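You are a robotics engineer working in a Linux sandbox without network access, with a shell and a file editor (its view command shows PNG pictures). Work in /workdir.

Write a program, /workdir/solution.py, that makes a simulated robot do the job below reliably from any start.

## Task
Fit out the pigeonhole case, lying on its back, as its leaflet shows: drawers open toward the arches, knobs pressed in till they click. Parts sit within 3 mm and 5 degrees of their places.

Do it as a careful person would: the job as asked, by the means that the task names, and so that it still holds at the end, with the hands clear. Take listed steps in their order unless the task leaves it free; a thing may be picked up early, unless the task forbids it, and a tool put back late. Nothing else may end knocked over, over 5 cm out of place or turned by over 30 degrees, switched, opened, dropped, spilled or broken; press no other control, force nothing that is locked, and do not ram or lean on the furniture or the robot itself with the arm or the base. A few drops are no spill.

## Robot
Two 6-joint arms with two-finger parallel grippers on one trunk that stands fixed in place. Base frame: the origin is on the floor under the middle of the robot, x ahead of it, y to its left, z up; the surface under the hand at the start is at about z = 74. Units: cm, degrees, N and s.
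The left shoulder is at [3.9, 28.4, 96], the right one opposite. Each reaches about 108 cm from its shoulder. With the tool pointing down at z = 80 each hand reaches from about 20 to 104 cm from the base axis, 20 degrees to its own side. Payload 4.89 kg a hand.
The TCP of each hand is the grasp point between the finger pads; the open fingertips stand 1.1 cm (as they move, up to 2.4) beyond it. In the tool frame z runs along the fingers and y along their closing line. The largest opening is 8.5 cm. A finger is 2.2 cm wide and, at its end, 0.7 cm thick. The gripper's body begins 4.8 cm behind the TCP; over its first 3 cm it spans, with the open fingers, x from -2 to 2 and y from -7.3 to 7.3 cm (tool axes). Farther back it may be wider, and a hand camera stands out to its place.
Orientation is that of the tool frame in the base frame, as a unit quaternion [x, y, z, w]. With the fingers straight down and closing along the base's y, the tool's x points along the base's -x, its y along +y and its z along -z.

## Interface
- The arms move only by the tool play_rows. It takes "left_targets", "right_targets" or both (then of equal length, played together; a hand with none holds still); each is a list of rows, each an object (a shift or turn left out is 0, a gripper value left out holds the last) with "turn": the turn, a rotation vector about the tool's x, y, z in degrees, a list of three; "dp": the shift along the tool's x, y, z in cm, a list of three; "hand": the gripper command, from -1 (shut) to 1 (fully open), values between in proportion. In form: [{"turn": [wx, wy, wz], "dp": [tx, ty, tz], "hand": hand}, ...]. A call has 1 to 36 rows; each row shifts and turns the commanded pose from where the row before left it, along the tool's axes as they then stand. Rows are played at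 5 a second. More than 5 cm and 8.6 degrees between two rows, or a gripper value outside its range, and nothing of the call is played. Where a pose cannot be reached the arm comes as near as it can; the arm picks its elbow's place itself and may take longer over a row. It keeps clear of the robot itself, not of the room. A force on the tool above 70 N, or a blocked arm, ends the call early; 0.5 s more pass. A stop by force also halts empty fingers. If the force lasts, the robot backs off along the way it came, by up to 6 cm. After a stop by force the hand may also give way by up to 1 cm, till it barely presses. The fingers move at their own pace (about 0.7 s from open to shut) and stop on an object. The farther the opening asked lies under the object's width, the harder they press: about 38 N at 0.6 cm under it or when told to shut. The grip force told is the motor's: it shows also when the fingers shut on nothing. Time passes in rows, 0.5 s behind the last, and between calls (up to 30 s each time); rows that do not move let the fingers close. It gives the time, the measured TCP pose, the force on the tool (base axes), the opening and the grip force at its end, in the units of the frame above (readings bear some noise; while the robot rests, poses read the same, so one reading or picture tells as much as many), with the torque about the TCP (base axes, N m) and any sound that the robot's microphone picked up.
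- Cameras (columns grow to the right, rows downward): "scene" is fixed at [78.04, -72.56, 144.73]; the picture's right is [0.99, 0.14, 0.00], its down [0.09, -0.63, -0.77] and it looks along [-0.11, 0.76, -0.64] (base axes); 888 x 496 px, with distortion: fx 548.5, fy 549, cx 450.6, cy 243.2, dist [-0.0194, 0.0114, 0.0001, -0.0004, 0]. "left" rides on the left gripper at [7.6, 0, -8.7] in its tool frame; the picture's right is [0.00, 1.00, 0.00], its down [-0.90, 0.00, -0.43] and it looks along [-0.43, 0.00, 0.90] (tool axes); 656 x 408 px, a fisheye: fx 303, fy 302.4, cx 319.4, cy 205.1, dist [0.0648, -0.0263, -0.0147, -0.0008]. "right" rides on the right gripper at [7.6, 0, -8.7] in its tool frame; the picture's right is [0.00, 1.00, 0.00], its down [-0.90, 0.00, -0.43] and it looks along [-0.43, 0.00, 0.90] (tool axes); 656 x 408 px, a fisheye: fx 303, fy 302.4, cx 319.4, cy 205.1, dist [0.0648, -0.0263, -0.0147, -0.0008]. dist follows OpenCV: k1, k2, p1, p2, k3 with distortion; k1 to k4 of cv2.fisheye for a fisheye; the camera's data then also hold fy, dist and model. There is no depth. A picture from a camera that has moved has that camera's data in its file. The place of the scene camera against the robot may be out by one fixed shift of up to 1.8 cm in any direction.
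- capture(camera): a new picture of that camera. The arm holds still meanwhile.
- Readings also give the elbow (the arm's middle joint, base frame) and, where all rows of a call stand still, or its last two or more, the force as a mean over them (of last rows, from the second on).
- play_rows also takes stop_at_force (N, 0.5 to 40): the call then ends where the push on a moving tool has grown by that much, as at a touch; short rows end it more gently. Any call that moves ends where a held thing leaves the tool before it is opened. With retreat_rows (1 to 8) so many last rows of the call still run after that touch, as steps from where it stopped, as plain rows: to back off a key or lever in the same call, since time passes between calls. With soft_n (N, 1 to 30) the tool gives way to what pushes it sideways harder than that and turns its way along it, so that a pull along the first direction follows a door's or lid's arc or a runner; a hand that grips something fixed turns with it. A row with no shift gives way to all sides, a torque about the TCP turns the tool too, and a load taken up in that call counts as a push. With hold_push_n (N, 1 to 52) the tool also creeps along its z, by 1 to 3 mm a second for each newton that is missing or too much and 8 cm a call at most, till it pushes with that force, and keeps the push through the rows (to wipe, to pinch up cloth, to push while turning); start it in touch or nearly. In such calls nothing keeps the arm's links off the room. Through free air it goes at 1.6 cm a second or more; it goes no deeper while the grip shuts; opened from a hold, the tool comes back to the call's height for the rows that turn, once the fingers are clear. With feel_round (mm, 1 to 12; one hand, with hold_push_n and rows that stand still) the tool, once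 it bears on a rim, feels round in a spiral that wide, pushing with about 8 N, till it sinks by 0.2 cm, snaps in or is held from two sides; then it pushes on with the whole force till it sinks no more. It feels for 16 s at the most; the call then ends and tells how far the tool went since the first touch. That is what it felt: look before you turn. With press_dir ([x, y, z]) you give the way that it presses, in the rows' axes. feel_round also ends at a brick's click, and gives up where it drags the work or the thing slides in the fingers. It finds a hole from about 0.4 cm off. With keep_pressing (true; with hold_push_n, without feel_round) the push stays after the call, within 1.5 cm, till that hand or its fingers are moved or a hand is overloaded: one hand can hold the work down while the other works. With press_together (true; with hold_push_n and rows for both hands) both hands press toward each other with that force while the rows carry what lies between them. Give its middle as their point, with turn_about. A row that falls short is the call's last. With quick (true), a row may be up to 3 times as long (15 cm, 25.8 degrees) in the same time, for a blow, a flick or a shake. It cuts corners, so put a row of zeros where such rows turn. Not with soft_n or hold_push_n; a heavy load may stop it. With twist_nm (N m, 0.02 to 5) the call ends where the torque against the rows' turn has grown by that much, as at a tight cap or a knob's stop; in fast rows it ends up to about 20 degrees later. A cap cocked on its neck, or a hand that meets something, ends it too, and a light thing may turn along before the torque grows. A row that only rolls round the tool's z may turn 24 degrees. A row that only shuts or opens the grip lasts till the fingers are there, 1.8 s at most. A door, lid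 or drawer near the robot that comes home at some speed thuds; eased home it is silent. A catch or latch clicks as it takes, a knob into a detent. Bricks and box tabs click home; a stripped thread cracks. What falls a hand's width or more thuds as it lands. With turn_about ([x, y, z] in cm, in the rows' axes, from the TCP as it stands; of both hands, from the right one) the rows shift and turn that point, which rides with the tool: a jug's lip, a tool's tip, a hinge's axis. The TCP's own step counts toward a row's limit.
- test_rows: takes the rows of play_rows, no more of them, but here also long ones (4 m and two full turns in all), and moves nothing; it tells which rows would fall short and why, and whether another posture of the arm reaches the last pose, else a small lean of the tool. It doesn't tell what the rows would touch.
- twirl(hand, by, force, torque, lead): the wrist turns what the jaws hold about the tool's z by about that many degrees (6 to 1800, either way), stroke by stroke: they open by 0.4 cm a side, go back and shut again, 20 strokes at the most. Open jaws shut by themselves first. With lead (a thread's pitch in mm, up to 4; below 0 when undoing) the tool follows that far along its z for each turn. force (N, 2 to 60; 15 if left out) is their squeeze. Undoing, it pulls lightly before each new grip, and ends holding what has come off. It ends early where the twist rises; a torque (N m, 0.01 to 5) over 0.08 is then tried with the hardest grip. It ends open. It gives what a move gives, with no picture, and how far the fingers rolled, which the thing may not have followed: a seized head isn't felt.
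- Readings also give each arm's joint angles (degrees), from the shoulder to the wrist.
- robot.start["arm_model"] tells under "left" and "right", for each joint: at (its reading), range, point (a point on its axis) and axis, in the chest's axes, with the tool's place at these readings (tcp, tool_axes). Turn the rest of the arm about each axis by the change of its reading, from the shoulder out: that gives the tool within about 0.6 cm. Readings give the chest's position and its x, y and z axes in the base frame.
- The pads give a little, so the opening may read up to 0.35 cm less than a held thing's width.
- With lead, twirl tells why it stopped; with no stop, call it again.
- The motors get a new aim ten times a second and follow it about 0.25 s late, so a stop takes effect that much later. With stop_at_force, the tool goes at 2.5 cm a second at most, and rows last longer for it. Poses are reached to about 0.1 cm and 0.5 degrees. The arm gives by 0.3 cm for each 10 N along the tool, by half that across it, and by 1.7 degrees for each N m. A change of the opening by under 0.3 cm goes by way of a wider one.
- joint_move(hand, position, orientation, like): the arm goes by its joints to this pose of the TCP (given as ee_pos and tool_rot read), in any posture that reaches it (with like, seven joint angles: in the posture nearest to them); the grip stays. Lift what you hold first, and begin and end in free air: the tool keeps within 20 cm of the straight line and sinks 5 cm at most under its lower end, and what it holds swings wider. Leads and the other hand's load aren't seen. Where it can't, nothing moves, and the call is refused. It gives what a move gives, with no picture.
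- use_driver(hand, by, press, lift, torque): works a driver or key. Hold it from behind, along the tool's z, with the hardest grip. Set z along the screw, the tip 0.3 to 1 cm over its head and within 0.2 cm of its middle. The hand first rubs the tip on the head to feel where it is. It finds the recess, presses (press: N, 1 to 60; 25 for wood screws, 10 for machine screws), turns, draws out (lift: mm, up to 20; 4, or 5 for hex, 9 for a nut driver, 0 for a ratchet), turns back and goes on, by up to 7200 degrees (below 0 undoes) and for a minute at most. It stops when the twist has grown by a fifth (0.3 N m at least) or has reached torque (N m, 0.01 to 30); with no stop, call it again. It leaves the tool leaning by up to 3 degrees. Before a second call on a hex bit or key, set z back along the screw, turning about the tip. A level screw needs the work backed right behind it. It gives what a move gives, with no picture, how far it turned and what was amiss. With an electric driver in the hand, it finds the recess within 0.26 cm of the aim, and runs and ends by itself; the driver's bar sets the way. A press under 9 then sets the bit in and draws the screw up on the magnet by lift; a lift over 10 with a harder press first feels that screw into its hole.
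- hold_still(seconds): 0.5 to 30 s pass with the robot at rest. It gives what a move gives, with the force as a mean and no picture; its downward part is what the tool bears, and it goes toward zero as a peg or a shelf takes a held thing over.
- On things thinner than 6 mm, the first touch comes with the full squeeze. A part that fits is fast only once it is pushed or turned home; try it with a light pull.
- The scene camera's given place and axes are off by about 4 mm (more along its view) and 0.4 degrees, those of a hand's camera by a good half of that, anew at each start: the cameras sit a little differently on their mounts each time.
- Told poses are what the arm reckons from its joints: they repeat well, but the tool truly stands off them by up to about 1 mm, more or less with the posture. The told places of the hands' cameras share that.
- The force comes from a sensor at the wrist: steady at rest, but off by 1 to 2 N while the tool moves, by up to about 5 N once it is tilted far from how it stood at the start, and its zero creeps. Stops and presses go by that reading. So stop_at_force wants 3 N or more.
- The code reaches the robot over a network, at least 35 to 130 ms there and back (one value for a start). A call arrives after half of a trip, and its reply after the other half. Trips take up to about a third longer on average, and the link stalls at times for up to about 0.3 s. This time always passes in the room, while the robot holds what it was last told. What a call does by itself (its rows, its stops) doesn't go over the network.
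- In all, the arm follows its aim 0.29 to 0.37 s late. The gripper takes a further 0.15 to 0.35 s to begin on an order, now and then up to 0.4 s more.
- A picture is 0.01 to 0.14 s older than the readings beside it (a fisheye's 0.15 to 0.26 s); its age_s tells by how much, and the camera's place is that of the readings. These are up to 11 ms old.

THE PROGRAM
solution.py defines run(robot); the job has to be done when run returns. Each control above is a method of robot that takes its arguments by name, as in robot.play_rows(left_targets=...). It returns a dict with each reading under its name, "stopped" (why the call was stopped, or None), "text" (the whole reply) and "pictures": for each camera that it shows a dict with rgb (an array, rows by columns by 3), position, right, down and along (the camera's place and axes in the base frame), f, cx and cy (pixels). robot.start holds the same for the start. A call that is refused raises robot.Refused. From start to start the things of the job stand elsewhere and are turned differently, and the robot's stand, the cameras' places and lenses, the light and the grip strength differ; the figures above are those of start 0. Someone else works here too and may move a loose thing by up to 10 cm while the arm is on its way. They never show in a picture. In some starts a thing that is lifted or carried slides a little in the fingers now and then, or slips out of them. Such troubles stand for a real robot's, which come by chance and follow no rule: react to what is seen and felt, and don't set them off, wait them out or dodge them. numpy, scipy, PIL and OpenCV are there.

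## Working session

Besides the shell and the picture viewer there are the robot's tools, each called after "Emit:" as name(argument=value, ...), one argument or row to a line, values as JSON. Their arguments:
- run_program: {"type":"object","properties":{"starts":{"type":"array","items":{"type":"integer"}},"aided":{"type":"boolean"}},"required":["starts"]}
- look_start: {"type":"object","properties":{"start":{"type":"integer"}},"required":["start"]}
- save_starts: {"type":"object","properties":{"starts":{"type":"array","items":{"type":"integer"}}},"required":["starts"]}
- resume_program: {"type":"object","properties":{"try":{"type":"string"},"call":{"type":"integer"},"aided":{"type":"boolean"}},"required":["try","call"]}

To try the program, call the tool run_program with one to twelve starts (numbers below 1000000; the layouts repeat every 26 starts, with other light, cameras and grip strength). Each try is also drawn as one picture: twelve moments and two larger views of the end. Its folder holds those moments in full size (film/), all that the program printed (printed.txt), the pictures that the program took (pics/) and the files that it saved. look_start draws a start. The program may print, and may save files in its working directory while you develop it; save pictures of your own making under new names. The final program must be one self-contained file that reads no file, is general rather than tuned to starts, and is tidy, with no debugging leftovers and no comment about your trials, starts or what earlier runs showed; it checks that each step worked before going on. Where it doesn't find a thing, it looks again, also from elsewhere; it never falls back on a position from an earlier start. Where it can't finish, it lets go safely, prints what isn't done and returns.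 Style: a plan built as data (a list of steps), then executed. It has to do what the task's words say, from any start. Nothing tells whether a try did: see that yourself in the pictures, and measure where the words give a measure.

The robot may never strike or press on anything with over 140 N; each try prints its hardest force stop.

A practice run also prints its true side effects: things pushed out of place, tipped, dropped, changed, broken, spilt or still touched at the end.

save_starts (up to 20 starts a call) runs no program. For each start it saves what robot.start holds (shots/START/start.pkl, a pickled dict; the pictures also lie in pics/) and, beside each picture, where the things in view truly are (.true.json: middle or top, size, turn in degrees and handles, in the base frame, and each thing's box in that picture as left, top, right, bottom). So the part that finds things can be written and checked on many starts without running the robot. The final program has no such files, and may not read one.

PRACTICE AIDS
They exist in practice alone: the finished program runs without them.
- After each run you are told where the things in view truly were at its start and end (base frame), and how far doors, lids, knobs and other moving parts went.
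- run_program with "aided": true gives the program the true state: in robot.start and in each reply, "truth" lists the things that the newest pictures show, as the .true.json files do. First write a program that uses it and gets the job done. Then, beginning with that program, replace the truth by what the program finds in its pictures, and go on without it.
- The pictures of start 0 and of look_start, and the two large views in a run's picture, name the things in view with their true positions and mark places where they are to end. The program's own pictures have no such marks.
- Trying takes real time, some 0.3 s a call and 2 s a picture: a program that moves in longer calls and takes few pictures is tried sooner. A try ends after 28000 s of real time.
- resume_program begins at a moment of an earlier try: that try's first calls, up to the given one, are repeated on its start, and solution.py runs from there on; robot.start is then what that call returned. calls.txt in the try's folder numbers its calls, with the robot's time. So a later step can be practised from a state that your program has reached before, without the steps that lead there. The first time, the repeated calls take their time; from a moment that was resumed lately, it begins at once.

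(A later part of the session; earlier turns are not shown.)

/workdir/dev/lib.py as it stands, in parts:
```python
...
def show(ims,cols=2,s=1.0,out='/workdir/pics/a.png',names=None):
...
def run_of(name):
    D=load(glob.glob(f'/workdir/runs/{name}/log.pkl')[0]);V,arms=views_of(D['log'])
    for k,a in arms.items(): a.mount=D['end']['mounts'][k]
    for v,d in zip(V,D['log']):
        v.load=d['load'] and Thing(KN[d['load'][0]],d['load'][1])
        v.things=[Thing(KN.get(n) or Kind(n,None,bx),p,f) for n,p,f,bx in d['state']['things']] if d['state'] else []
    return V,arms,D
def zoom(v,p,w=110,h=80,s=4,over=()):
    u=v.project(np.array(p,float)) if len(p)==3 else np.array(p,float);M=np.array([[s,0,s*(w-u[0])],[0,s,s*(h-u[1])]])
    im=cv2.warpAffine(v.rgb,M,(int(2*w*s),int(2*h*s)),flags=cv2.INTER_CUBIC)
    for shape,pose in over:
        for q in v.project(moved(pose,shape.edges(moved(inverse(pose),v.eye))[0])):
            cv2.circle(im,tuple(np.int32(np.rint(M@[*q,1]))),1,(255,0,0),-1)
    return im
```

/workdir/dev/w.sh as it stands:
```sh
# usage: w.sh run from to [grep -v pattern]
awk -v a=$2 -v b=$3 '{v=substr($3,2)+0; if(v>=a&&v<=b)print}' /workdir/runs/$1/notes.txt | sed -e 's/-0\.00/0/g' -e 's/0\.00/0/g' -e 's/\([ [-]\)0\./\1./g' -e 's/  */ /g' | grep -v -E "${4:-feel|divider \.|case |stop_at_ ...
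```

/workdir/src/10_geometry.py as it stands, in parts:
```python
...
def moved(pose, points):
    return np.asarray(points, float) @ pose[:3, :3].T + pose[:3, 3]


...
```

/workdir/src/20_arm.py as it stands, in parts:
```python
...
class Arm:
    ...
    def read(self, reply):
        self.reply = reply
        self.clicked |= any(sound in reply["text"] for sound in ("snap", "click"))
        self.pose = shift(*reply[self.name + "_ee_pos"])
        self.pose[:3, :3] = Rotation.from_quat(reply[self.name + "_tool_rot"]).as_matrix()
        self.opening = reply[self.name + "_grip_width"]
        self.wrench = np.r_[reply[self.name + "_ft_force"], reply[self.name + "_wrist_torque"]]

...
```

Emit:
run_program(
  starts=[4,12,19,22,23,0,5,10,13,16,18,20],
  aided=true,
)

```text
start 4: the program ran to its end; ended at 1618 s after 834 calls; force stops 0; side effects: none; picture: runs/020_start4/film.png
truly, at the start (base frame, cm): pigeonhole case middle [74.6, 12.0, 79.2], turned 154.0 degrees; grooved divider middle [49.0, 29.9, 78.6], turned -45.0 degrees; grooved divider middle [52.4, 26.5, 78.6], turned -45.0 degrees; grooved divider middle [55.8, 23.1, 78.6], turned -45.0 degrees; shelf slat middle [86.8, -16.5, 78.6], turned -45.0 degrees; stamp drawer middle [38.5, 9.9, 78.2], turned -53.0 degrees; arched valance middle [63.5, -14.3, 74.4], turned -17.0 degrees; shelf slat middle [89.9, -13.4, 78.6], turned -45.0 degrees; stamp drawer middle [39.3, 18.1, 78.2], turned 140.0 degrees; arched valance middle [70.6, -22.0, 74.4], turned -28.0 degrees; shelf slat middle [93.0, -10.3, 78.6], turned -45.0 degrees; stamp drawer middle [54.1, -8.4, 78.2], turned 110.0 degrees; arched valance middle [47.7, 6.6, 74.4], turned 42.0 degrees; shelf slat middle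 [96.1, -7.1, 78.6], turned -45.0 degrees; stamp drawer middle [59.0, -0.8, 78.2], turned 6.0 degrees; arched valance middle [76.4, -17.3, 74.4], turned -28.0 degrees
truly, at the end (base frame, cm): pigeonhole case middle [74.6, 12.0, 79.2], turned 154.0 degrees; grooved divider middle [74.6, 12.1, 79.0], turned 154.0 degrees; grooved divider middle [82.0, 8.5, 79.0], turned 154.0 degrees; grooved divider middle [67.3, 15.8, 79.0], turned 154.0 degrees; shelf slat middle [64.8, 20.0, 79.0], turned 154.0 degrees; stamp drawer middle [80.5, 14.8, 79.0], turned 154.0 degrees; arched valance middle [63.5, -14.3, 74.4], turned -17.0 degrees; shelf slat middle [72.2, 16.4, 79.0], turned -27.0 degrees; stamp drawer middle [65.9, 22.0, 79.0], turned 154.0 degrees; arched valance middle [70.6, -22.0, 74.4], turned -28.0 degrees; shelf slat middle [79.5, 12.7, 79.0], turned -26.0 degrees; stamp drawer middle [88.0, 11.2, 79.0], turned 154.0 degrees; arched valance middle [47.7, 6.6, 74.4], turned 42.0 degrees; shelf slat middle [86.9, 9.1, 79.0], turned -26.0 degrees; stamp drawer middle [73.1, 18.4, 79.0], turned 154.0 degrees; arched valance middle [76.4, -17.3, 74.4], turned -28.0 degrees

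start 12: the program ran to its end; ended at 1602 s after 857 calls; force stops 0; side effects: none; picture: runs/020_start12/film.png
truly, at the start (base frame, cm): pigeonhole case middle [68.4, 9.3, 79.2], turned -45.0 degrees; grooved divider middle [45.5, 33.4, 78.6], turned -45.0 degrees; grooved divider middle [48.9, 30.1, 78.6], turned -45.0 degrees; grooved divider middle [52.3, 26.7, 78.6], turned -45.0 degrees; shelf slat middle [83.2, -12.9, 78.6], turned -45.0 degrees; stamp drawer middle [38.3, 17.9, 78.2], turned 70.0 degrees; arched valance middle [71.6, -13.3, 74.4], turned -15.0 degrees; shelf slat middle [86.3, -9.8, 78.6], turned -45.0 degrees; stamp drawer middle [46.4, 11.5, 78.2], turned 110.0 degrees; arched valance middle [61.5, -16.8, 74.4], turned -40.0 degrees; shelf slat middle [89.4, -6.7, 78.6], turned -45.0 degrees; stamp drawer middle [53.1, -0.3, 78.2], turned -75.0 degrees; arched valance middle [61.4, -6.7, 74.4], turned -46.0 degrees; shelf slat middle [92.6, -3.6, 78.6], turned -45.0 degrees; stamp drawer middle [84.7, 16.3, 78.2], turned 150.0 degrees; arched valance middle [82.2, -19.5, 74.4], turned 135.0 degrees
truly, at the end (base frame, cm): pigeonhole case middle [68.6, 9.5, 79.2], turned -44.0 degrees; grooved divider middle [74.3, 3.6, 79.0], turned -44.0 degrees; grooved divider middle [68.4, 9.3, 79.0], turned -44.0 degrees; grooved divider middle [62.5, 15.1, 79.0], turned -44.0 degrees; shelf slat middle [63.6, 10.3, 79.0], turned -44.0 degrees; stamp drawer middle [62.0, 8.6, 79.0], turned -44.0 degrees; arched valance middle [71.6, -13.3, 74.4], turned -15.0 degrees; shelf slat middle [57.7, 16.0, 79.0], turned 135.0 degrees; stamp drawer middle [56.1, 14.4, 79.0], turned -44.0 degrees; arched valance middle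 [61.5, -16.8, 74.4], turned -40.0 degrees; shelf slat middle [75.4, -1.1, 79.0], turned -44.0 degrees; stamp drawer middle [67.9, 2.9, 79.0], turned -43.0 degrees; arched valance middle [61.4, -6.7, 74.4], turned -46.0 degrees; shelf slat middle [69.5, 4.5, 79.0], turned -44.0 degrees; stamp drawer middle [73.7, -2.8, 79.0], turned -44.0 degrees; arched valance middle [82.2, -19.5, 74.4], turned 135.0 degrees
EXC Trouble('no knob was found')

start 19: the program ran to its end; ended at 1332 s after 766 calls; force stops 0; side effects: none; picture: runs/020_start19/film.png
truly, at the start (base frame, cm): pigeonhole case middle [68.3, -4.7, 79.2], turned -47.0 degrees; grooved divider middle [45.5, 19.3, 78.6], turned -45.0 degrees; grooved divider middle [48.9, 15.9, 78.6], turned -45.0 degrees; grooved divider middle [52.3, 12.5, 78.6], turned -45.0 degrees; shelf slat middle [83.2, -27.1, 78.6], turned -45.0 degrees; stamp drawer middle [30.4, 4.9, 78.2], turned -109.0 degrees; arched valance middle [59.0, -21.4, 74.4], turned -50.0 degrees; shelf slat middle [86.3, -24.0, 78.6], turned -45.0 degrees; stamp drawer middle [38.5, 0.3, 78.2], turned -118.0 degrees; arched valance middle [69.8, -35.2, 74.4], turned 62.0 degrees; shelf slat middle [89.4, -20.9, 78.6], turned -45.0 degrees; stamp drawer middle [49.1, -7.6, 78.2], turned -31.0 degrees; arched valance middle [66.5, -21.4, 74.4], turned -45.0 degrees; shelf slat middle [92.6, -17.7, 78.6], turned -45.0 degrees; stamp drawer middle [53.0, -14.8, 78.2], turned -132.0 degrees; arched valance middle [82.5, -48.1, 74.4], turned -35.0 degrees
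truly, at the end (base frame, cm): pigeonhole case middle [68.3, -4.7, 79.2], turned -47.0 degrees; grooved divider middle [73.8, -10.8, 79.0], turned -47.0 degrees; grooved divider middle [68.1, -4.9, 79.0], turned -47.0 degrees; grooved divider middle [62.5, 1.1, 79.0], turned -47.0 degrees; shelf slat middle [57.8, 2.3, 79.0], turned -47.0 degrees; stamp drawer middle [73.0, -17.3, 79.0], turned -47.0 degrees; arched valance middle [59.0, -21.4, 74.4], turned -50.0 degrees; shelf slat middle [69.0, -9.7, 79.0], turned -47.0 degrees; stamp drawer middle [56.2, 0.7, 79.0], turned -46.0 degrees; arched valance middle [69.8, -35.2, 74.4], turned 62.0 degrees; shelf slat middle [74.7, -15.6, 79.0], turned -46.0 degrees; stamp drawer middle [61.7, -5.2, 79.0], turned -47.0 degrees; arched valance middle [66.5, -21.4, 74.4], turned -45.0 degrees; shelf slat middle [63.4, -3.7, 79.0], turned -47.0 degrees; stamp drawer middle [67.5, -11.3, 79.0], turned -47.0 degrees; arched valance middle [82.5, -48.1, 74.4], turned -35.0 degrees

start 22: the program ran to its end; ended at 1384 s after 786 calls; force stops 0; side effects: none; picture: runs/020_start22/film.png
truly, at the start (base frame, cm): pigeonhole case middle [73.3, 8.8, 79.2], turned -55.0 degrees; grooved divider middle [45.5, 26.4, 78.6], turned -45.0 degrees; grooved divider middle [48.9, 23.0, 78.6], turned -45.0 degrees; grooved divider middle [52.3, 19.6, 78.6], turned -45.0 degrees; shelf slat middle [83.2, -20.0, 78.6], turned -45.0 degrees; stamp drawer middle [43.8, 11.7, 78.2], turned 124.0 degrees; arched valance middle [58.2, -16.3, 74.4], turned -48.0 degrees; shelf slat middle [86.3, -16.9, 78.6], turned -45.0 degrees; stamp drawer middle [38.1, 3.7, 78.2], turned -46.0 degrees; arched valance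 middle [99.6, -28.1, 74.4], turned 49.0 degrees; shelf slat middle [89.4, -13.8, 78.6], turned -45.0 degrees; stamp drawer middle [46.8, -2.8, 78.2], turned -127.0 degrees; arched valance middle [62.7, -10.9, 74.4], turned -45.0 degrees; shelf slat middle [92.6, -10.7, 78.6], turned -45.0 degrees; stamp drawer middle [54.4, -6.8, 78.2], turned -117.0 degrees; arched valance middle [71.0, -23.5, 74.4], turned 99.0 degrees
truly, at the end (base frame, cm): pigeonhole case middle [73.3, 8.8, 79.2], turned -55.0 degrees; grooved divider middle [77.8, 1.9, 79.0], turned -55.0 degrees; grooved divider middle [73.1, 8.6, 79.0], turned -55.0 degrees; grooved divider middle [68.3, 15.3, 79.0], turned -55.0 degrees; shelf slat middle [78.0, -3.0, 79.0], turned -55.0 degrees; stamp drawer middle [71.3, 2.4, 79.0], turned -55.0 degrees; arched valance middle [58.2, -16.3, 74.4], turned -48.0 degrees; shelf slat middle [68.5, 10.5, 79.0], turned -55.0 degrees; stamp drawer middle [62.0, 15.8, 79.0], turned -55.0 degrees; arched valance middle [99.6, -28.1, 74.4], turned 49.0 degrees; shelf slat middle [73.2, 3.7, 79.0], turned 125.0 degrees; stamp drawer middle [76.1, -4.2, 79.0], turned -55.0 degrees; arched valance middle [62.7, -10.9, 74.4], turned -45.0 degrees; shelf slat middle [63.8, 17.2, 79.0], turned -56.0 degrees; stamp drawer middle [66.7, 9.1, 79.0], turned -55.0 degrees; arched valance middle [71.0, -23.5, 74.4], turned 99.0 degrees

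start 23: the program ran to its end; ended at 1557 s after 836 calls; force stops 0; side effects: none; picture: runs/020_start23/film.png
truly, at the start (base frame, cm): pigeonhole case middle [68.4, 9.3, 79.2], turned -45.0 degrees; grooved divider middle [45.5, 33.4, 78.6], turned -45.0 degrees; grooved divider middle [48.9, 30.1, 78.6], turned -45.0 degrees; grooved divider middle [52.3, 26.7, 78.6], turned -45.0 degrees; shelf slat middle [83.2, -12.9, 78.6], turned -45.0 degrees; stamp drawer middle [37.5, 15.0, 78.2], turned 125.0 degrees; arched valance middle [60.0, -11.9, 74.4], turned -22.0 degrees; shelf slat middle [86.3, -9.8, 78.6], turned -45.0 degrees; stamp drawer middle [33.6, 24.1, 78.2], turned 65.0 degrees; arched valance middle [65.5, -20.2, 74.4], turned -28.0 degrees; shelf slat middle [89.4, -6.7, 78.6], turned -45.0 degrees; stamp drawer middle [44.2, 5.9, 78.2], turned 113.0 degrees; arched valance middle [65.0, -6.8, 74.4], turned -41.0 degrees; shelf slat middle [92.6, -3.6, 78.6], turned -45.0 degrees; stamp drawer middle [55.5, -2.1, 78.2], turned 133.0 degrees; arched valance middle [71.4, -15.0, 74.4], turned 3.0 degrees
truly, at the end (base frame, cm): pigeonhole case middle [68.4, 9.3, 79.2], turned -45.0 degrees; grooved divider middle [74.1, 3.3, 79.0], turned -45.0 degrees; grooved divider middle [68.4, 9.3, 79.0], turned -45.0 degrees; grooved divider middle [62.6, 15.1, 79.0], turned -45.0 degrees; shelf slat middle [57.8, 16.0, 79.0], turned -45.0 degrees; stamp drawer middle [61.8, 8.5, 79.0], turned -45.0 degrees; arched valance middle [60.0, -11.9, 74.4], turned -22.0 degrees; shelf slat middle [63.6, 10.3, 79.0], turned -45.0 degrees; stamp drawer middle [73.4, -3.1, 79.0], turned -45.0 degrees; arched valance middle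 [65.5, -20.2, 74.4], turned -28.0 degrees; shelf slat middle [75.1, -1.4, 79.0], turned -44.0 degrees; stamp drawer middle [67.7, 2.9, 79.0], turned -45.0 degrees; arched valance middle [65.0, -6.8, 74.4], turned -41.0 degrees; shelf slat middle [69.4, 4.4, 79.0], turned -46.0 degrees; stamp drawer middle [56.0, 14.3, 79.0], turned -45.0 degrees; arched valance middle [71.4, -15.0, 74.4], turned 3.0 degrees

start 0: the program ran to its end; ended at 891 s after 425 calls; force stops 0; side effects: case drawer2 on the floor; case drawer3 on the floor; case drawer2 was dropped, not set down; case divider2 was dropped, not set down; case drawer3 was dropped, not set down; picture: runs/020_start0/film.png
truly, at the start (base frame, cm): pigeonhole case middle [64.9, 12.9, 79.2], turned -45.0 degrees; grooved divider middle [41.9, 37.0, 78.6], turned -45.0 degrees; grooved divider middle [45.3, 33.6, 78.6], turned -45.0 degrees; grooved divider middle [48.7, 30.2, 78.6], turned -45.0 degrees; shelf slat middle [79.7, -9.4, 78.6], turned -45.0 degrees; stamp drawer middle [28.6, 25.4, 78.2], turned -107.0 degrees; arched valance middle [46.8, 13.8, 74.4], turned 128.0 degrees; shelf slat middle [82.8, -6.3, 78.6], turned -45.0 degrees; stamp drawer middle [40.2, 9.5, 78.2], turned 38.0 degrees; arched valance middle [62.2, -15.7, 74.4], turned -10.0 degrees; shelf slat middle [85.9, -3.2, 78.6], turned -45.0 degrees; stamp drawer middle [33.9, 18.2, 78.2], turned -55.0 degrees; arched valance middle [59.2, -4.2, 74.4], turned -30.0 degrees; shelf slat middle [89.0, -0.1, 78.6], turned -45.0 degrees; stamp drawer middle [49.1, 1.0, 78.2], turned 127.0 degrees; arched valance middle [74.5, -9.1, 74.4], turned 137.0 degrees
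truly, at the end (base frame, cm): pigeonhole case middle [64.9, 12.9, 79.2], turned -45.0 degrees; grooved divider middle [47.8, 31.4, 80.0], turned -45.0 degrees; grooved divider middle [45.4, 33.6, 78.6], turned -45.0 degrees; grooved divider middle [49.0, 29.9, 78.7], turned -45.0 degrees; shelf slat middle [79.4, -9.5, 78.7], turned -45.0 degrees; stamp drawer middle [28.6, 25.4, 78.2], turned -107.0 degrees; arched valance middle [46.8, 13.8, 74.4], turned 128.0 degrees; shelf slat middle [65.2, 9.6, 75.1], turned -55.0 degrees; stamp drawer middle [9.5, -36.1, 1.9], turned 71.0 degrees; arched valance middle [68.5, -5.7, 75.0], turned -24.0 degrees; shelf slat middle [85.7, -3.4, 78.7], turned -45.0 degrees; stamp drawer middle [28.8, -19.3, 1.9], turned 169.0 degrees; arched valance middle [59.2, -4.2, 74.4], turned -30.0 degrees; shelf slat middle [89.2, 0.1, 78.6], turned -45.0 degrees; stamp drawer middle [49.1, 1.0, 78.2], turned 127.0 degrees; arched valance middle [74.5, -9.1, 74.4], turned 137.0 degrees

start 5: the program ran to its end; ended at 844 s after 408 calls; force stops 0; side effects: none; picture: runs/020_start5/film.png
truly, at the start (base frame, cm): pigeonhole case middle [63.9, 5.6, 79.2], turned -46.0 degrees; grooved divider middle [41.9, 29.9, 78.6], turned -45.0 degrees; grooved divider middle [45.3, 26.5, 78.6], turned -45.0 degrees; grooved divider middle [48.7, 23.1, 78.6], turned -45.0 degrees; shelf slat middle [79.7, -16.5, 78.6], turned -45.0 degrees; stamp drawer middle [44.8, -2.4, 78.2], turned 128.0 degrees; arched valance middle [77.0, 13.4, 74.4], turned -55.0 degrees; shelf slat middle [82.8, -13.4, 78.6], turned -45.0 degrees; stamp drawer middle [27.8, 17.7, 78.2], turned 87.0 degrees; arched valance middle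 [93.5, 0.5, 74.4], turned 150.0 degrees; shelf slat middle [85.9, -10.3, 78.6], turned -45.0 degrees; stamp drawer middle [38.2, 8.7, 78.2], turned -145.0 degrees; arched valance middle [69.0, 24.1, 74.4], turned 106.0 degrees; shelf slat middle [89.0, -7.1, 78.6], turned -45.0 degrees; stamp drawer middle [53.5, -8.6, 78.2], turned -49.0 degrees; arched valance middle [65.7, -14.9, 74.4], turned -36.0 degrees
truly, at the end (base frame, cm): pigeonhole case middle [63.9, 5.6, 79.2], turned -46.0 degrees; grooved divider middle [45.4, 27.7, 80.2], turned -45.0 degrees; grooved divider middle [45.6, 26.2, 78.7], turned -45.0 degrees; grooved divider middle [48.7, 23.2, 78.7], turned -45.0 degrees; shelf slat middle [66.4, -2.5, 78.7], turned 58.0 degrees; stamp drawer middle [43.4, 9.4, 76.1], turned -135.0 degrees; arched valance middle [76.0, 13.6, 74.4], turned -95.0 degrees; shelf slat middle [81.3, -11.9, 80.2], turned -69.0 degrees; stamp drawer middle [27.8, 17.7, 78.2], turned 87.0 degrees; arched valance middle [93.5, 0.5, 74.4], turned 150.0 degrees; shelf slat middle [85.9, -10.3, 78.6], turned -45.0 degrees; stamp drawer middle [35.3, 14.2, 75.9], turned 118.0 degrees; arched valance middle [69.0, 24.1, 74.4], turned 106.0 degrees; shelf slat middle [89.0, -7.1, 78.6], turned -45.0 degrees; stamp drawer middle [53.4, -8.6, 78.2], turned -49.0 degrees; arched valance middle [65.7, -14.9, 74.4], turned -36.0 degrees

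start 10: the program ran to its end; ended at 813 s after 404 calls; force stops 0; side effects: case divider1 on the floor; case drawer4 is still touched; picture: runs/020_start10/film.png
truly, at the start (base frame, cm): pigeonhole case middle [50.0, -31.8, 79.2], turned -90.0 degrees; grooved divider middle [50.8, 1.5, 78.6], turned -90.0 degrees; grooved divider middle [50.8, -3.3, 78.6], turned -90.0 degrees; grooved divider middle [50.8, -8.1, 78.6], turned -90.0 degrees; shelf slat middle [44.7, -58.0, 78.6], turned -90.0 degrees; stamp drawer middle [33.9, -1.0, 78.2], turned -92.0 degrees; arched valance middle [29.2, -22.2, 74.4], turned 117.0 degrees; shelf slat middle [49.1, -58.0, 78.6], turned -90.0 degrees; stamp drawer middle [37.1, -14.8, 78.2], turned 75.0 degrees; arched valance middle [41.5, -73.8, 74.4], turned -18.0 degrees; shelf slat middle [53.5, -58.0, 78.6], turned -90.0 degrees; stamp drawer middle [27.6, -1.4, 78.2], turned 105.0 degrees; arched valance middle [35.9, -53.5, 74.4], turned 138.0 degrees; shelf slat middle [57.9, -58.0, 78.6], turned -90.0 degrees; stamp drawer middle [27.7, -11.2, 78.2], turned -110.0 degrees; arched valance middle [34.4, -39.4, 74.4], turned 121.0 degrees
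truly, at the end (base frame, cm): pigeonhole case middle [50.0, -31.8, 79.2], turned -90.0 degrees; grooved divider middle [50.7, 16.6, 0.5], turned -167.0 degrees; grooved divider middle [49.7, -23.6, 79.0], turned -90.0 degrees; grooved divider middle [50.8, -8.1, 78.6], turned -90.0 degrees; shelf slat middle [44.7, -58.0, 78.6], turned -90.0 degrees; stamp drawer middle [33.9, -1.0, 78.2], turned -92.0 degrees; arched valance middle [31.7, -27.5, 74.4], turned 126.0 degrees; shelf slat middle [48.8, -58.0, 78.6], turned -90.0 degrees; stamp drawer middle [23.7, -23.0, 78.3], turned -88.0 degrees; arched valance middle [41.5, -73.8, 74.4], turned -18.0 degrees; shelf slat middle [53.8, -53.5, 76.3], turned -77.0 degrees; stamp drawer middle [27.6, -1.4, 78.2], turned 105.0 degrees; arched valance middle [37.2, -57.1, 74.4], turned 142.0 degrees; shelf slat middle [62.8, -60.1, 76.0], turned 161.0 degrees; stamp drawer middle [20.2, -26.3, 76.4], turned 90.0 degrees; arched valance middle [34.4, -39.4, 74.4], turned 121.0 degrees

start 13: the simulator could not run this start; take another

start 16: the program ran to its end; ended at 824 s after 427 calls; force stops 0; side effects: none; picture: runs/020_start16/film.png
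truly, at the start (base frame, cm): pigeonhole case middle [69.7, 21.5, 79.2], turned 119.0 degrees; grooved divider middle [45.5, 40.5, 78.6], turned -45.0 degrees; grooved divider middle [48.9, 37.1, 78.6], turned -45.0 degrees; grooved divider middle [52.3, 33.7, 78.6], turned -45.0 degrees; shelf slat middle [83.2, -5.9, 78.6], turned -45.0 degrees; stamp drawer middle [37.1, 30.5, 78.2], turned -37.0 degrees; arched valance middle [49.6, 4.3, 74.4], turned -40.0 degrees; shelf slat middle [86.3, -2.8, 78.6], turned -45.0 degrees; stamp drawer middle [33.3, 22.4, 78.2], turned 115.0 degrees; arched valance middle [70.9, -10.8, 74.4], turned -47.0 degrees; shelf slat middle [89.4, 0.4, 78.6], turned -45.0 degrees; stamp drawer middle [42.3, 15.1, 78.2], turned 92.0 degrees; arched valance middle [62.0, -5.1, 74.4], turned -177.0 degrees; shelf slat middle [92.6, 3.5, 78.6], turned -45.0 degrees; stamp drawer middle [52.5, 10.6, 78.2], turned -63.0 degrees; arched valance middle [68.8, -1.6, 74.4], turned -51.0 degrees
truly, at the end (base frame, cm): pigeonhole case middle [69.7, 21.5, 79.2], turned 119.0 degrees; grooved divider middle [49.4, 40.9, 80.3], turned -63.0 degrees; grooved divider middle [49.2, 37.0, 78.7], turned -45.0 degrees; grooved divider middle [57.2, 36.1, 83.7], turned 119.0 degrees; shelf slat middle [83.2, -5.9, 78.6], turned -45.0 degrees; stamp drawer middle [35.7, 32.6, 78.2], turned -52.0 degrees; arched valance middle [49.6, 4.3, 74.4], turned -40.0 degrees; shelf slat middle [86.1, -3.0, 78.6], turned -45.0 degrees; stamp drawer middle [44.6, 23.3, 77.0], turned 119.0 degrees; arched valance middle [70.9, -10.8, 74.4], turned -47.0 degrees; shelf slat middle [85.8, -0.4, 79.9], turned -45.0 degrees; stamp drawer middle [66.4, 27.6, 76.7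], turned 100.0 degrees; arched valance middle [62.0, -5.1, 74.4], turned -177.0 degrees; shelf slat middle [96.3, -0.3, 79.9], turned 135.0 degrees; stamp drawer middle [52.5, 10.6, 78.2], turned -63.0 degrees; arched valance middle [60.1, -10.0, 74.4], turned -20.0 degrees

start 18: the simulator could not run this start; take another

start 20: the program ran to its end; ended at 796 s after 421 calls; force stops 0; side effects: none; picture: runs/020_start20/film.png
truly, at the start (base frame, cm): pigeonhole case middle [74.0, 17.9, 79.2], turned 144.0 degrees; grooved divider middle [45.5, 40.5, 78.6], turned -45.0 degrees; grooved divider middle [48.9, 37.1, 78.6], turned -45.0 degrees; grooved divider middle [52.3, 33.7, 78.6], turned -45.0 degrees; shelf slat middle [83.2, -5.9, 78.6], turned -45.0 degrees; stamp drawer middle [42.7, 20.6, 78.2], turned -66.0 degrees; arched valance middle [64.0, -2.4, 74.4], turned 72.0 degrees; shelf slat middle [86.3, -2.8, 78.6], turned -45.0 degrees; stamp drawer middle [37.2, 14.7, 78.2], turned -27.0 degrees; arched valance middle [74.4, -22.5, 74.4], turned -39.0 degrees; shelf slat middle [89.4, 0.4, 78.6], turned -45.0 degrees; stamp drawer middle [31.3, 29.6, 78.2], turned -175.0 degrees; arched valance middle [59.9, 5.4, 74.4], turned -7.0 degrees; shelf slat middle [92.6, 3.5, 78.6], turned -45.0 degrees; stamp drawer middle [49.2, 12.2, 78.2], turned -41.0 degrees; arched valance middle [90.5, -21.3, 74.4], turned 44.0 degrees
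truly, at the end (base frame, cm): pigeonhole case middle [74.0, 17.9, 79.2], turned 144.0 degrees; grooved divider middle [45.5, 40.5, 78.6], turned -45.0 degrees; grooved divider middle [56.9, 32.1, 77.0], turned 135.0 degrees; grooved divider middle [57.8, 33.7, 76.1], turned -45.0 degrees; shelf slat middle [78.4, 13.6, 75.1], turned 161.0 degrees; stamp drawer middle [49.7, 14.6, 78.7], turned -135.0 degrees; arched valance middle [64.0, -2.5, 74.4], turned 72.0 degrees; shelf slat middle [75.3, -0.5, 74.6], turned 149.0 degrees; stamp drawer middle [37.2, 14.7, 78.2], turned -27.0 degrees; arched valance middle [74.4, -22.5, 74.4], turned -39.0 degrees; shelf slat middle [89.4, 0.4, 78.6], turned -45.0 degrees; stamp drawer middle [53.6, 14.9, 76.1], turned -135.0 degrees; arched valance middle [61.5, 3.9, 74.4], turned 27.0 degrees; shelf slat middle [92.6, 3.5, 78.6], turned -45.0 degrees; stamp drawer middle [45.4, 8.0, 75.9], turned -45.0 degrees; arched valance middle [90.5, -21.3, 74.4], turned 44.0 degrees
```

```bash
cd /workdir; for s in 4 19 22 23; do echo == $s; a=$(grep -m1 "move knob" runs/020_start$s/notes.txt | awk '{print substr($3,2)}'); sh dev/w.sh 020_start$s $a 999 "cand|case |stop_at_force|feel" | cut -c1-140; done; for s in 4 12 19 22 23; do grep -H -E "trouble|EXC" runs/020_start$s/notes.txt | cut -c1-150; done
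```

```text
== 4
1262s c681 v92 placed 0 .95 [.01 0 0 0 0 -.16]
1264s c682 v92 move knob 4.10 right [102.96 -5.45 76.70] G(1.6,60,0,0.0) 60 40 4.30
1286s c687 v93 pick 1.00 .96 [-.06 .04 0 0 0 0]
1295s c690 v94 pick 1.00 .96 [.01 .01 0 0 0 0]
1305s c698 v95 shut 1.60 [-.05 0 -.04 0 .18 0] 1.00 [-.01 .01 0 -.01 -.02 0]
1325s c703 v96 held .83 .83 [0 0 0 0 -.03 0]
1325s c703 v96 front 0 [0 0 0 0 0 0]
1329s c706 v97 held .83 .83 [0 0 0 0 -.02 0]
1329s c706 v97 front .80 [-.03 .04 0 0 0 -.03]
1365s c728 v97 rest 0 0 0 -.01
1368s c729 v97 > play_rows ['hold_push_n', 'press_dir'] heard: snap
1368s c729 v97 press 8 86.20 [-1.30 -2.10 8.80 -.10 -.58 .04]
1373s c733 v98 placed 0 1.00 [.03 -.01 0 0 0 0]
1374s c734 v98 move knob True right [84.25 -19.85 74.96] G(1.8847009496127731,105.00000000000001,0,0.0) 144.54 .04 2.14
1422s c739 v99 pick .94 .91 [.01 .04 -.06 .17 -1.93 .37]
1432s c742 v100 pick .82 .69 [-.02 -.07 .01 .17 -.33 .06]
1441s c750 v101 shut 1.63 [-.01 0 -.02 0 .13 0] 0 [0 0 0 0 0 0]
1480s c766 v101 trouble the knob is not in the fingers
1520s c781 v105 move knob 12.30 left [50.62 -2.05 74.94] G(1.6,90,0.3,0.0) -90 39.85 4.24
1534s c785 v106 pick .98 .94 [.02 0 -.02 .01 .30 -.06]
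1544s c788 v107 pick .82 .88 [-.04 0 -.02 0 .82 -.16]
1554s c796 v108 shut 1.56 [.06 0 .05 0 -.36 0] .82 [0 0 0 0 .01 .03]
1565s c800 v109 held .83 .83 [0 0 -.02 .03 -.13 0]
1565s c800 v109 front .87 [-.06 .01 0 0 0 -.12]
1569s c803 v110 held .71 .71 [0 0 -.02 -.03 -.05 0]
1569s c803 v110 front .82 [-.02 .04 0 0 0 -.13]
1598s c820 v110 > play_rows [] heard: snap
1602s c823 v110 rest 0 0 0 -.08
1607s c827 v111 placed 0 .87 [-.03 -.08 0 0 0 0]
1618s c834 v113 END
== 19
1232s c711 v92 placed .04 .93 [-.03 -.03 0 0 0 .22]
1234s c712 v92 move knob 12.30 right [79.47 -30.26 74.97] G(1.6,90,0.3,0.0) -90 39.90 4.24
1249s c717 v93 pick .97 .94 [-.01 .01 -.03 .04 .66 -.13]
1259s c720 v94 pick .97 .90 [0 0 .02 .06 -.28 .05]
1268s c728 v95 shut 1.56 [-.03 0 -.03 0 .22 0] .93 [-.01 0 .01 0 .01 .05]
1281s c732 v96 held .84 .84 [-.01 .01 .01 .11 .32 0]
1281s c732 v96 front .76 [0 -.03 0 0 0 -.05]
1285s c735 v97 held .80 .80 [0 -.01 0 0 .17 0]
1285s c735 v97 front .87 [.04 -.04 0 0 0 -.05]
1314s c753 v97 > play_rows [] heard: snap
1317s c755 v97 rest 0 0 0 -.04
1321s c759 v98 placed 0 .91 [0 -.11 0 0 0 0]
1332s c766 v100 END
== 22
1173s c695 v93 placed 0 .82 [-.03 -.03 0 0 0 -.21]
1175s c696 v93 move knob True right [87.18 -26.11 74.94] G(2.6625184089179754,165.0,0,0.0) 177.07 .11 2.79
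1219s c701 v94 pick .96 .85 [.04 .04 0 .08 2.08 -.40]
1229s c704 v95 pick .66 .44 [0 -.12 .05 .16 .78 -.15]
1238s c712 v96 shut 2.75 [0 0 -.04 0 .01 0] .33 [.05 .01 -.01 -.36 .02 .09]
1288s c735 v96 move knob 12.30 right [54.75 -.14 74.97] G(1.6,90,0.3,0.0) -90 30 4.25
1299s c739 v97 pick .93 .90 [-.14 .02 -.06 -.01 -2.83 .53]
1308s c742 v98 pick .84 .73 [.03 .04 0 -.10 .40 -.07]
1318s c750 v99 shut 1.55 [.03 0 -.04 0 .02 0] .81 [0 -.01 -.03 0 .01 .03]
1329s c754 v100 held .76 .76 [.01 .01 0 .03 -.21 0]
1329s c754 v100 front .92 [-.07 .13 0 0 0 .01]
1333s c757 v101 held .78 .78 [.01 0 -.01 -.04 -.18 0]
1333s c757 v101 front 1.00 [-.03 .17 0 0 0 .02]
1351s c767 v101 shake
1364s c774 v101 rest 0 0 0 .01
1366s c775 v101 > play_rows ['hold_push_n', 'press_dir'] heard: snap
1366s c775 v101 press 8 85.90 [.20 1.60 7.50 -.34 .14 -.02]
1371s c779 v102 placed 0 .67 [.01 -.06 0 0 0 0]
1383s c786 v104 END
== 23
1215s c689 v92 placed .01 .86 [-.04 .02 0 0 0 -.17]
1216s c690 v92 move knob 4.10 right [104.00 -3.09 76.70] G(1.6,75,0,0.0) 75.00 -40 5.37
1239s c696 v93 pick .99 .95 [0 -.03 0 0 0 0]
1249s c699 v94 pick .88 .89 [0 -.02 0 0 0 0]
1254s c704 v95 shut 1.56 [-.01 0 0 0 -.24 0] .62 [-.04 -.14 0 .02 .09 0]
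1267s c708 v96 held .86 .86 [0 0 .04 .04 -.18 0]
1267s c708 v96 front .92 [-.07 .03 0 0 0 -.14]
1272s c711 v97 held .90 .90 [0 0 .01 -.04 -.23 0]
1272s c711 v97 front .92 [-.04 0 0 0 0 -.09]
1297s c727 v97 > play_rows [] heard: snap
1300s c729 v97 rest 0 0 0 -.06
1305s c733 v98 placed 0 .94 [.06 .21 0 0 0 0]
1306s c734 v98 move knob True right [63.99 -10.93 74.99] G(2.15,119.99999999999999,0,0.0) -18.29 .20 2.01
1344s c738 v99 pick .82 .79 [-.03 0 -.03 .03 -1.05 .19]
1355s c741 v100 pick .79 .76 [.01 .04 .02 .01 .34 -.06]
1364s c748 v101 shut 1.56 [.01 0 -.03 0 .05 0] .31 [.01 0 .02 .04 -.01 -.07]
1411s c768 v101 move knob 12.30 right [54.11 -2.48 74.97] G(1.6,90,0.3,0.0) -90 20 4.25
1419s c772 v102 pick .41 .40 [.22 0 .08 .01 .54 -.10]
1428s c775 v103 pick .30 .25 [-.06 -.01 .01 .04 -5.61 1.06]
1428s c775 v103 trouble the knob is not where it was
1463s c789 v107 move knob 12.30 right [53.34 -2.56 74.87] G(1.6,90,0.3,0.0) -90 49.71 4.24
1481s c794 v108 pick 1.00 .96 [.05 .02 .04 .06 -.14 .03]
1491s c797 v109 pick 1.00 .92 [0 -.05 .01 .14 .30 -.06]
1497s c802 v110 shut 1.56 [.01 0 .03 0 -.07 0] .95 [0 0 -.01 0 .01 .04]
1509s c806 v111 held .85 .85 [.01 -.01 -.01 -.07 -.01 0]
1509s c806 v111 front .89 [.01 -.01 0 0 0 0]
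1514s c809 v112 held .88 .88 [-.01 0 .02 .03 .29 0]
1514s c809 v112 front .97 [.02 .04 0 0 0 .04]
1539s c824 v112 rest 0 0 0 -.01
1541s c825 v112 > play_rows ['hold_push_n', 'press_dir'] heard: snap
1541s c825 v112 press 8 86.11 [-1.20 3.10 8.60 -.08 -.08 -.03]
1546s c829 v113 placed 0 .94 [-.02 -.09 0 0 0 0]
1556s c836 v115 END
runs/020_start4/notes.txt:1480s c766 v101 trouble the knob is not in the fingers
runs/020_start12/notes.txt:1423s c783 v103 trouble the knob is not where it was
runs/020_start12/notes.txt:1504s c815 v110 trouble the knob is not in the fingers
runs/020_start12/notes.txt:1566s c842 v117 trouble the knob is not in the fingers
runs/020_start12/notes.txt:1601s c857 v121 EXC Traceback (most recent call last):
runs/020_start23/notes.txt:1428s c775 v103 trouble the knob is not where it was
```

```bash
cd /workdir; s=12; a=$(grep -m1 "move knob" runs/020_start$s/notes.txt | awk '{print substr($3,2)}'); sh dev/w.sh 020_start$s $a 999 "cand|stop_at_force|feel" | cut -c1-140 | head -50
```

```text
1217s c690 v92 placed -.03 1.00 [.01 -.03 0 0 0 -.28]
1218s c691 v92 move knob 4.10 left [102.23 4.27 76.70] G(1.6,30,-.45,0.0) -150 -30 7.23
1229s c695 v93 pick 1.00 .96 [-.10 .01 0 0 0 0]
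1238s c698 v94 pick .95 .93 [.03 .03 0 0 0 0]
1247s c705 v95 shut 1.56 [0 0 -.03 0 -.06 0] .98 [.08 .05 0 .27 .15 0]
1256s c709 v96 held .81 .81 [0 0 .04 -.09 -.20 0]
1256s c709 v96 case .86 [0 -.03 0 0 0 -.01]
1256s c709 v96 front .92 [.02 -.02 0 0 0 -.02]
1260s c712 v97 held .91 .91 [0 0 -.01 .05 .07 0]
1260s c712 v97 case .72 [-.04 -.02 0 0 0 -.06]
1260s c712 v97 front .94 [.04 .01 0 0 0 .03]
1288s c730 v97 rest 0 0 0 .01
1290s c731 v97 > play_rows ['hold_push_n', 'press_dir'] heard: snap
1290s c731 v97 press 8 86.37 [3.60 1.30 7.50 -.05 .59 -.20]
1295s c735 v98 placed 0 .90 [-.15 -.05 0 0 0 0]
1297s c736 v98 move knob True left [66.68 -4.16 75.03] G(2.377817459305202,135.0,0.5,0.0) 145.16 -20.03 5.54
1334s c740 v99 pick .79 .75 [.01 .01 .03 .03 4.47 -.84]
1344s c743 v100 pick .66 .48 [.07 .10 -.03 .02 1.76 -.33]
1353s c751 v101 shut 1.64 [.02 0 -.07 0 .19 0] .21 [0 0 0 .02 0 -.02]
1402s c776 v101 move knob 12.30 left [54.08 -2.41 74.97] G(1.6,90,0.3,0.0) -90 20 4.25
1413s c780 v102 pick .35 .38 [.08 -.05 -.29 -.02 -4.32 .81]
1423s c783 v103 pick .33 .28 [-.02 .03 0 .02 -1.65 .31]
1423s c783 v103 trouble the knob is not where it was
1461s c798 v107 move knob 12.30 right [53.44 -3.14 74.96] G(1.6,90,0.3,0.0) -90 50.14 4.26
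1480s c803 v108 pick .92 .89 [.03 .02 .01 -.07 1.03 -.19]
1490s c806 v109 pick .85 .76 [-.01 .02 0 -.15 -.16 .03]
1500s c814 v110 shut 1.56 [.06 0 0 0 .23 0] .73 [.01 .01 .05 0 0 -.02]
1504s c815 v110 > play_rows [] heard: thud
1504s c815 v110 trouble the knob is not in the fingers
1535s c829 v114 move knob 12.30 right [43.22 7.95 75.04] G(1.6,90,0.3,0.0) -90 39.76 4.24
1546s c833 v115 pick .90 .87 [.03 .03 .02 .03 .10 -.02]
1556s c836 v116 pick .83 .88 [-.04 0 -.01 .07 -.37 .07]
1562s c841 v117 shut 1.56 [0 0 -.05 0 -.04 0] .75 [.02 0 .02 0 -.03 -.14]
1566s c842 v117 trouble the knob is not in the fingers
1601s c857 v121 EXC Traceback (most recent call last):
1601s c857 v121 END
```

```bash
cd /workdir; export OMP_NUM_THREADS=1; sed -n '810,818p;838,846p' runs/020_start12/calls.txt | cut -c1-260; cat > dev/t52.py <<'E'
exec(open('/workdir/dev/lib.py').read())
ims=[];names=[]
for r,ids in(('020_start12',(109,110,116,117)),('020_start19',(94,95,97)),('020_start23',(110,))):
    V,arms,D=run_of(r)
    for i in ids:
        v=V[i];ims.append(np.uint8(255*(zoom(v,moved(v.hand,(0,0,2)),60,50,3.1)/255.)**.7));names.append(f'{r[4:]} {i}')
show(ims,4,names=names)
E
python dev/t52.py; ls runs/020_start12 runs/020_start12/film
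```

```text
810 1495.3 s play_rows
811 1496.5 s play_rows
812 1498.2 s play_rows
813 1499.5 s hold_still
814 1499.8 s capture
815 1503.5 s play_rows
816 1505.2 s play_rows
817 1506.3 s play_rows
818 1513.0 s play_rows
838 1559.0 s play_rows
839 1560.6 s play_rows
840 1561.8 s hold_still
841 1562.1 s capture
842 1565.5 s play_rows
843 1567.3 s play_rows
844 1568.4 s play_rows
845 1574.7 s play_rows
846 1579.3 s play_rows
runs/020_start12:
calls.txt
film
film.png
log.pkl
notes.txt
pics
printed.txt
solution.py

runs/020_start12/film:
00_0s.png
01_50s.png
02_91s.png
03_152s.png
04_249s.png
05_390s.png
06_541s.png
07_786s.png
08_920s.png
09_1134s.png
10_1331s.png
11_1602s.png
```

View /workdir/pics/a.png

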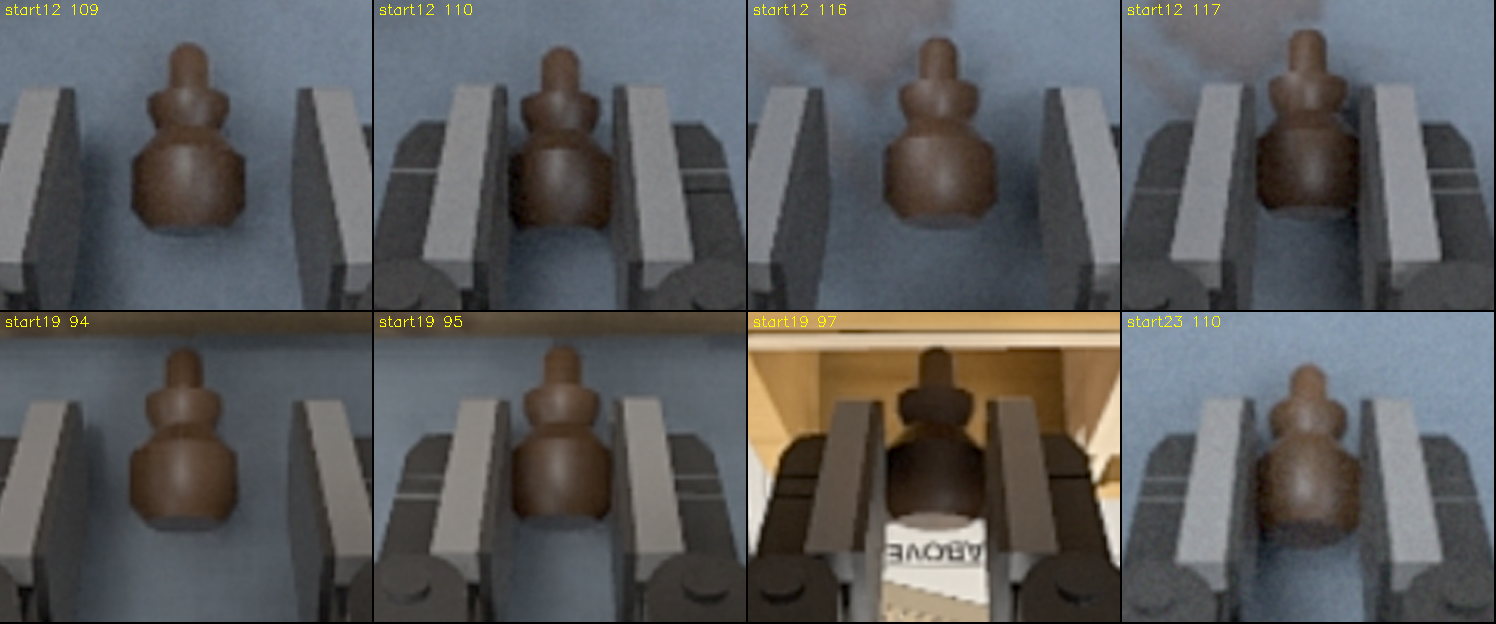

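```bash
cd /workdir; ls; wc -l src/*.py
```

```text
__pycache__
dev
layouts.txt
pics
plotlay.py
runs
shots
solution.py
src
start0
   23 src/00_head.py
  101 src/10_geometry.py
  190 src/20_arm.py
  150 src/30_view.py
  196 src/40_shapes.py
  166 src/50_parts.py
  208 src/60_bench.py
  113 src/70_finder.py
  129 src/75_planner.py
  329 src/80_fitter.py
 1605 total
```

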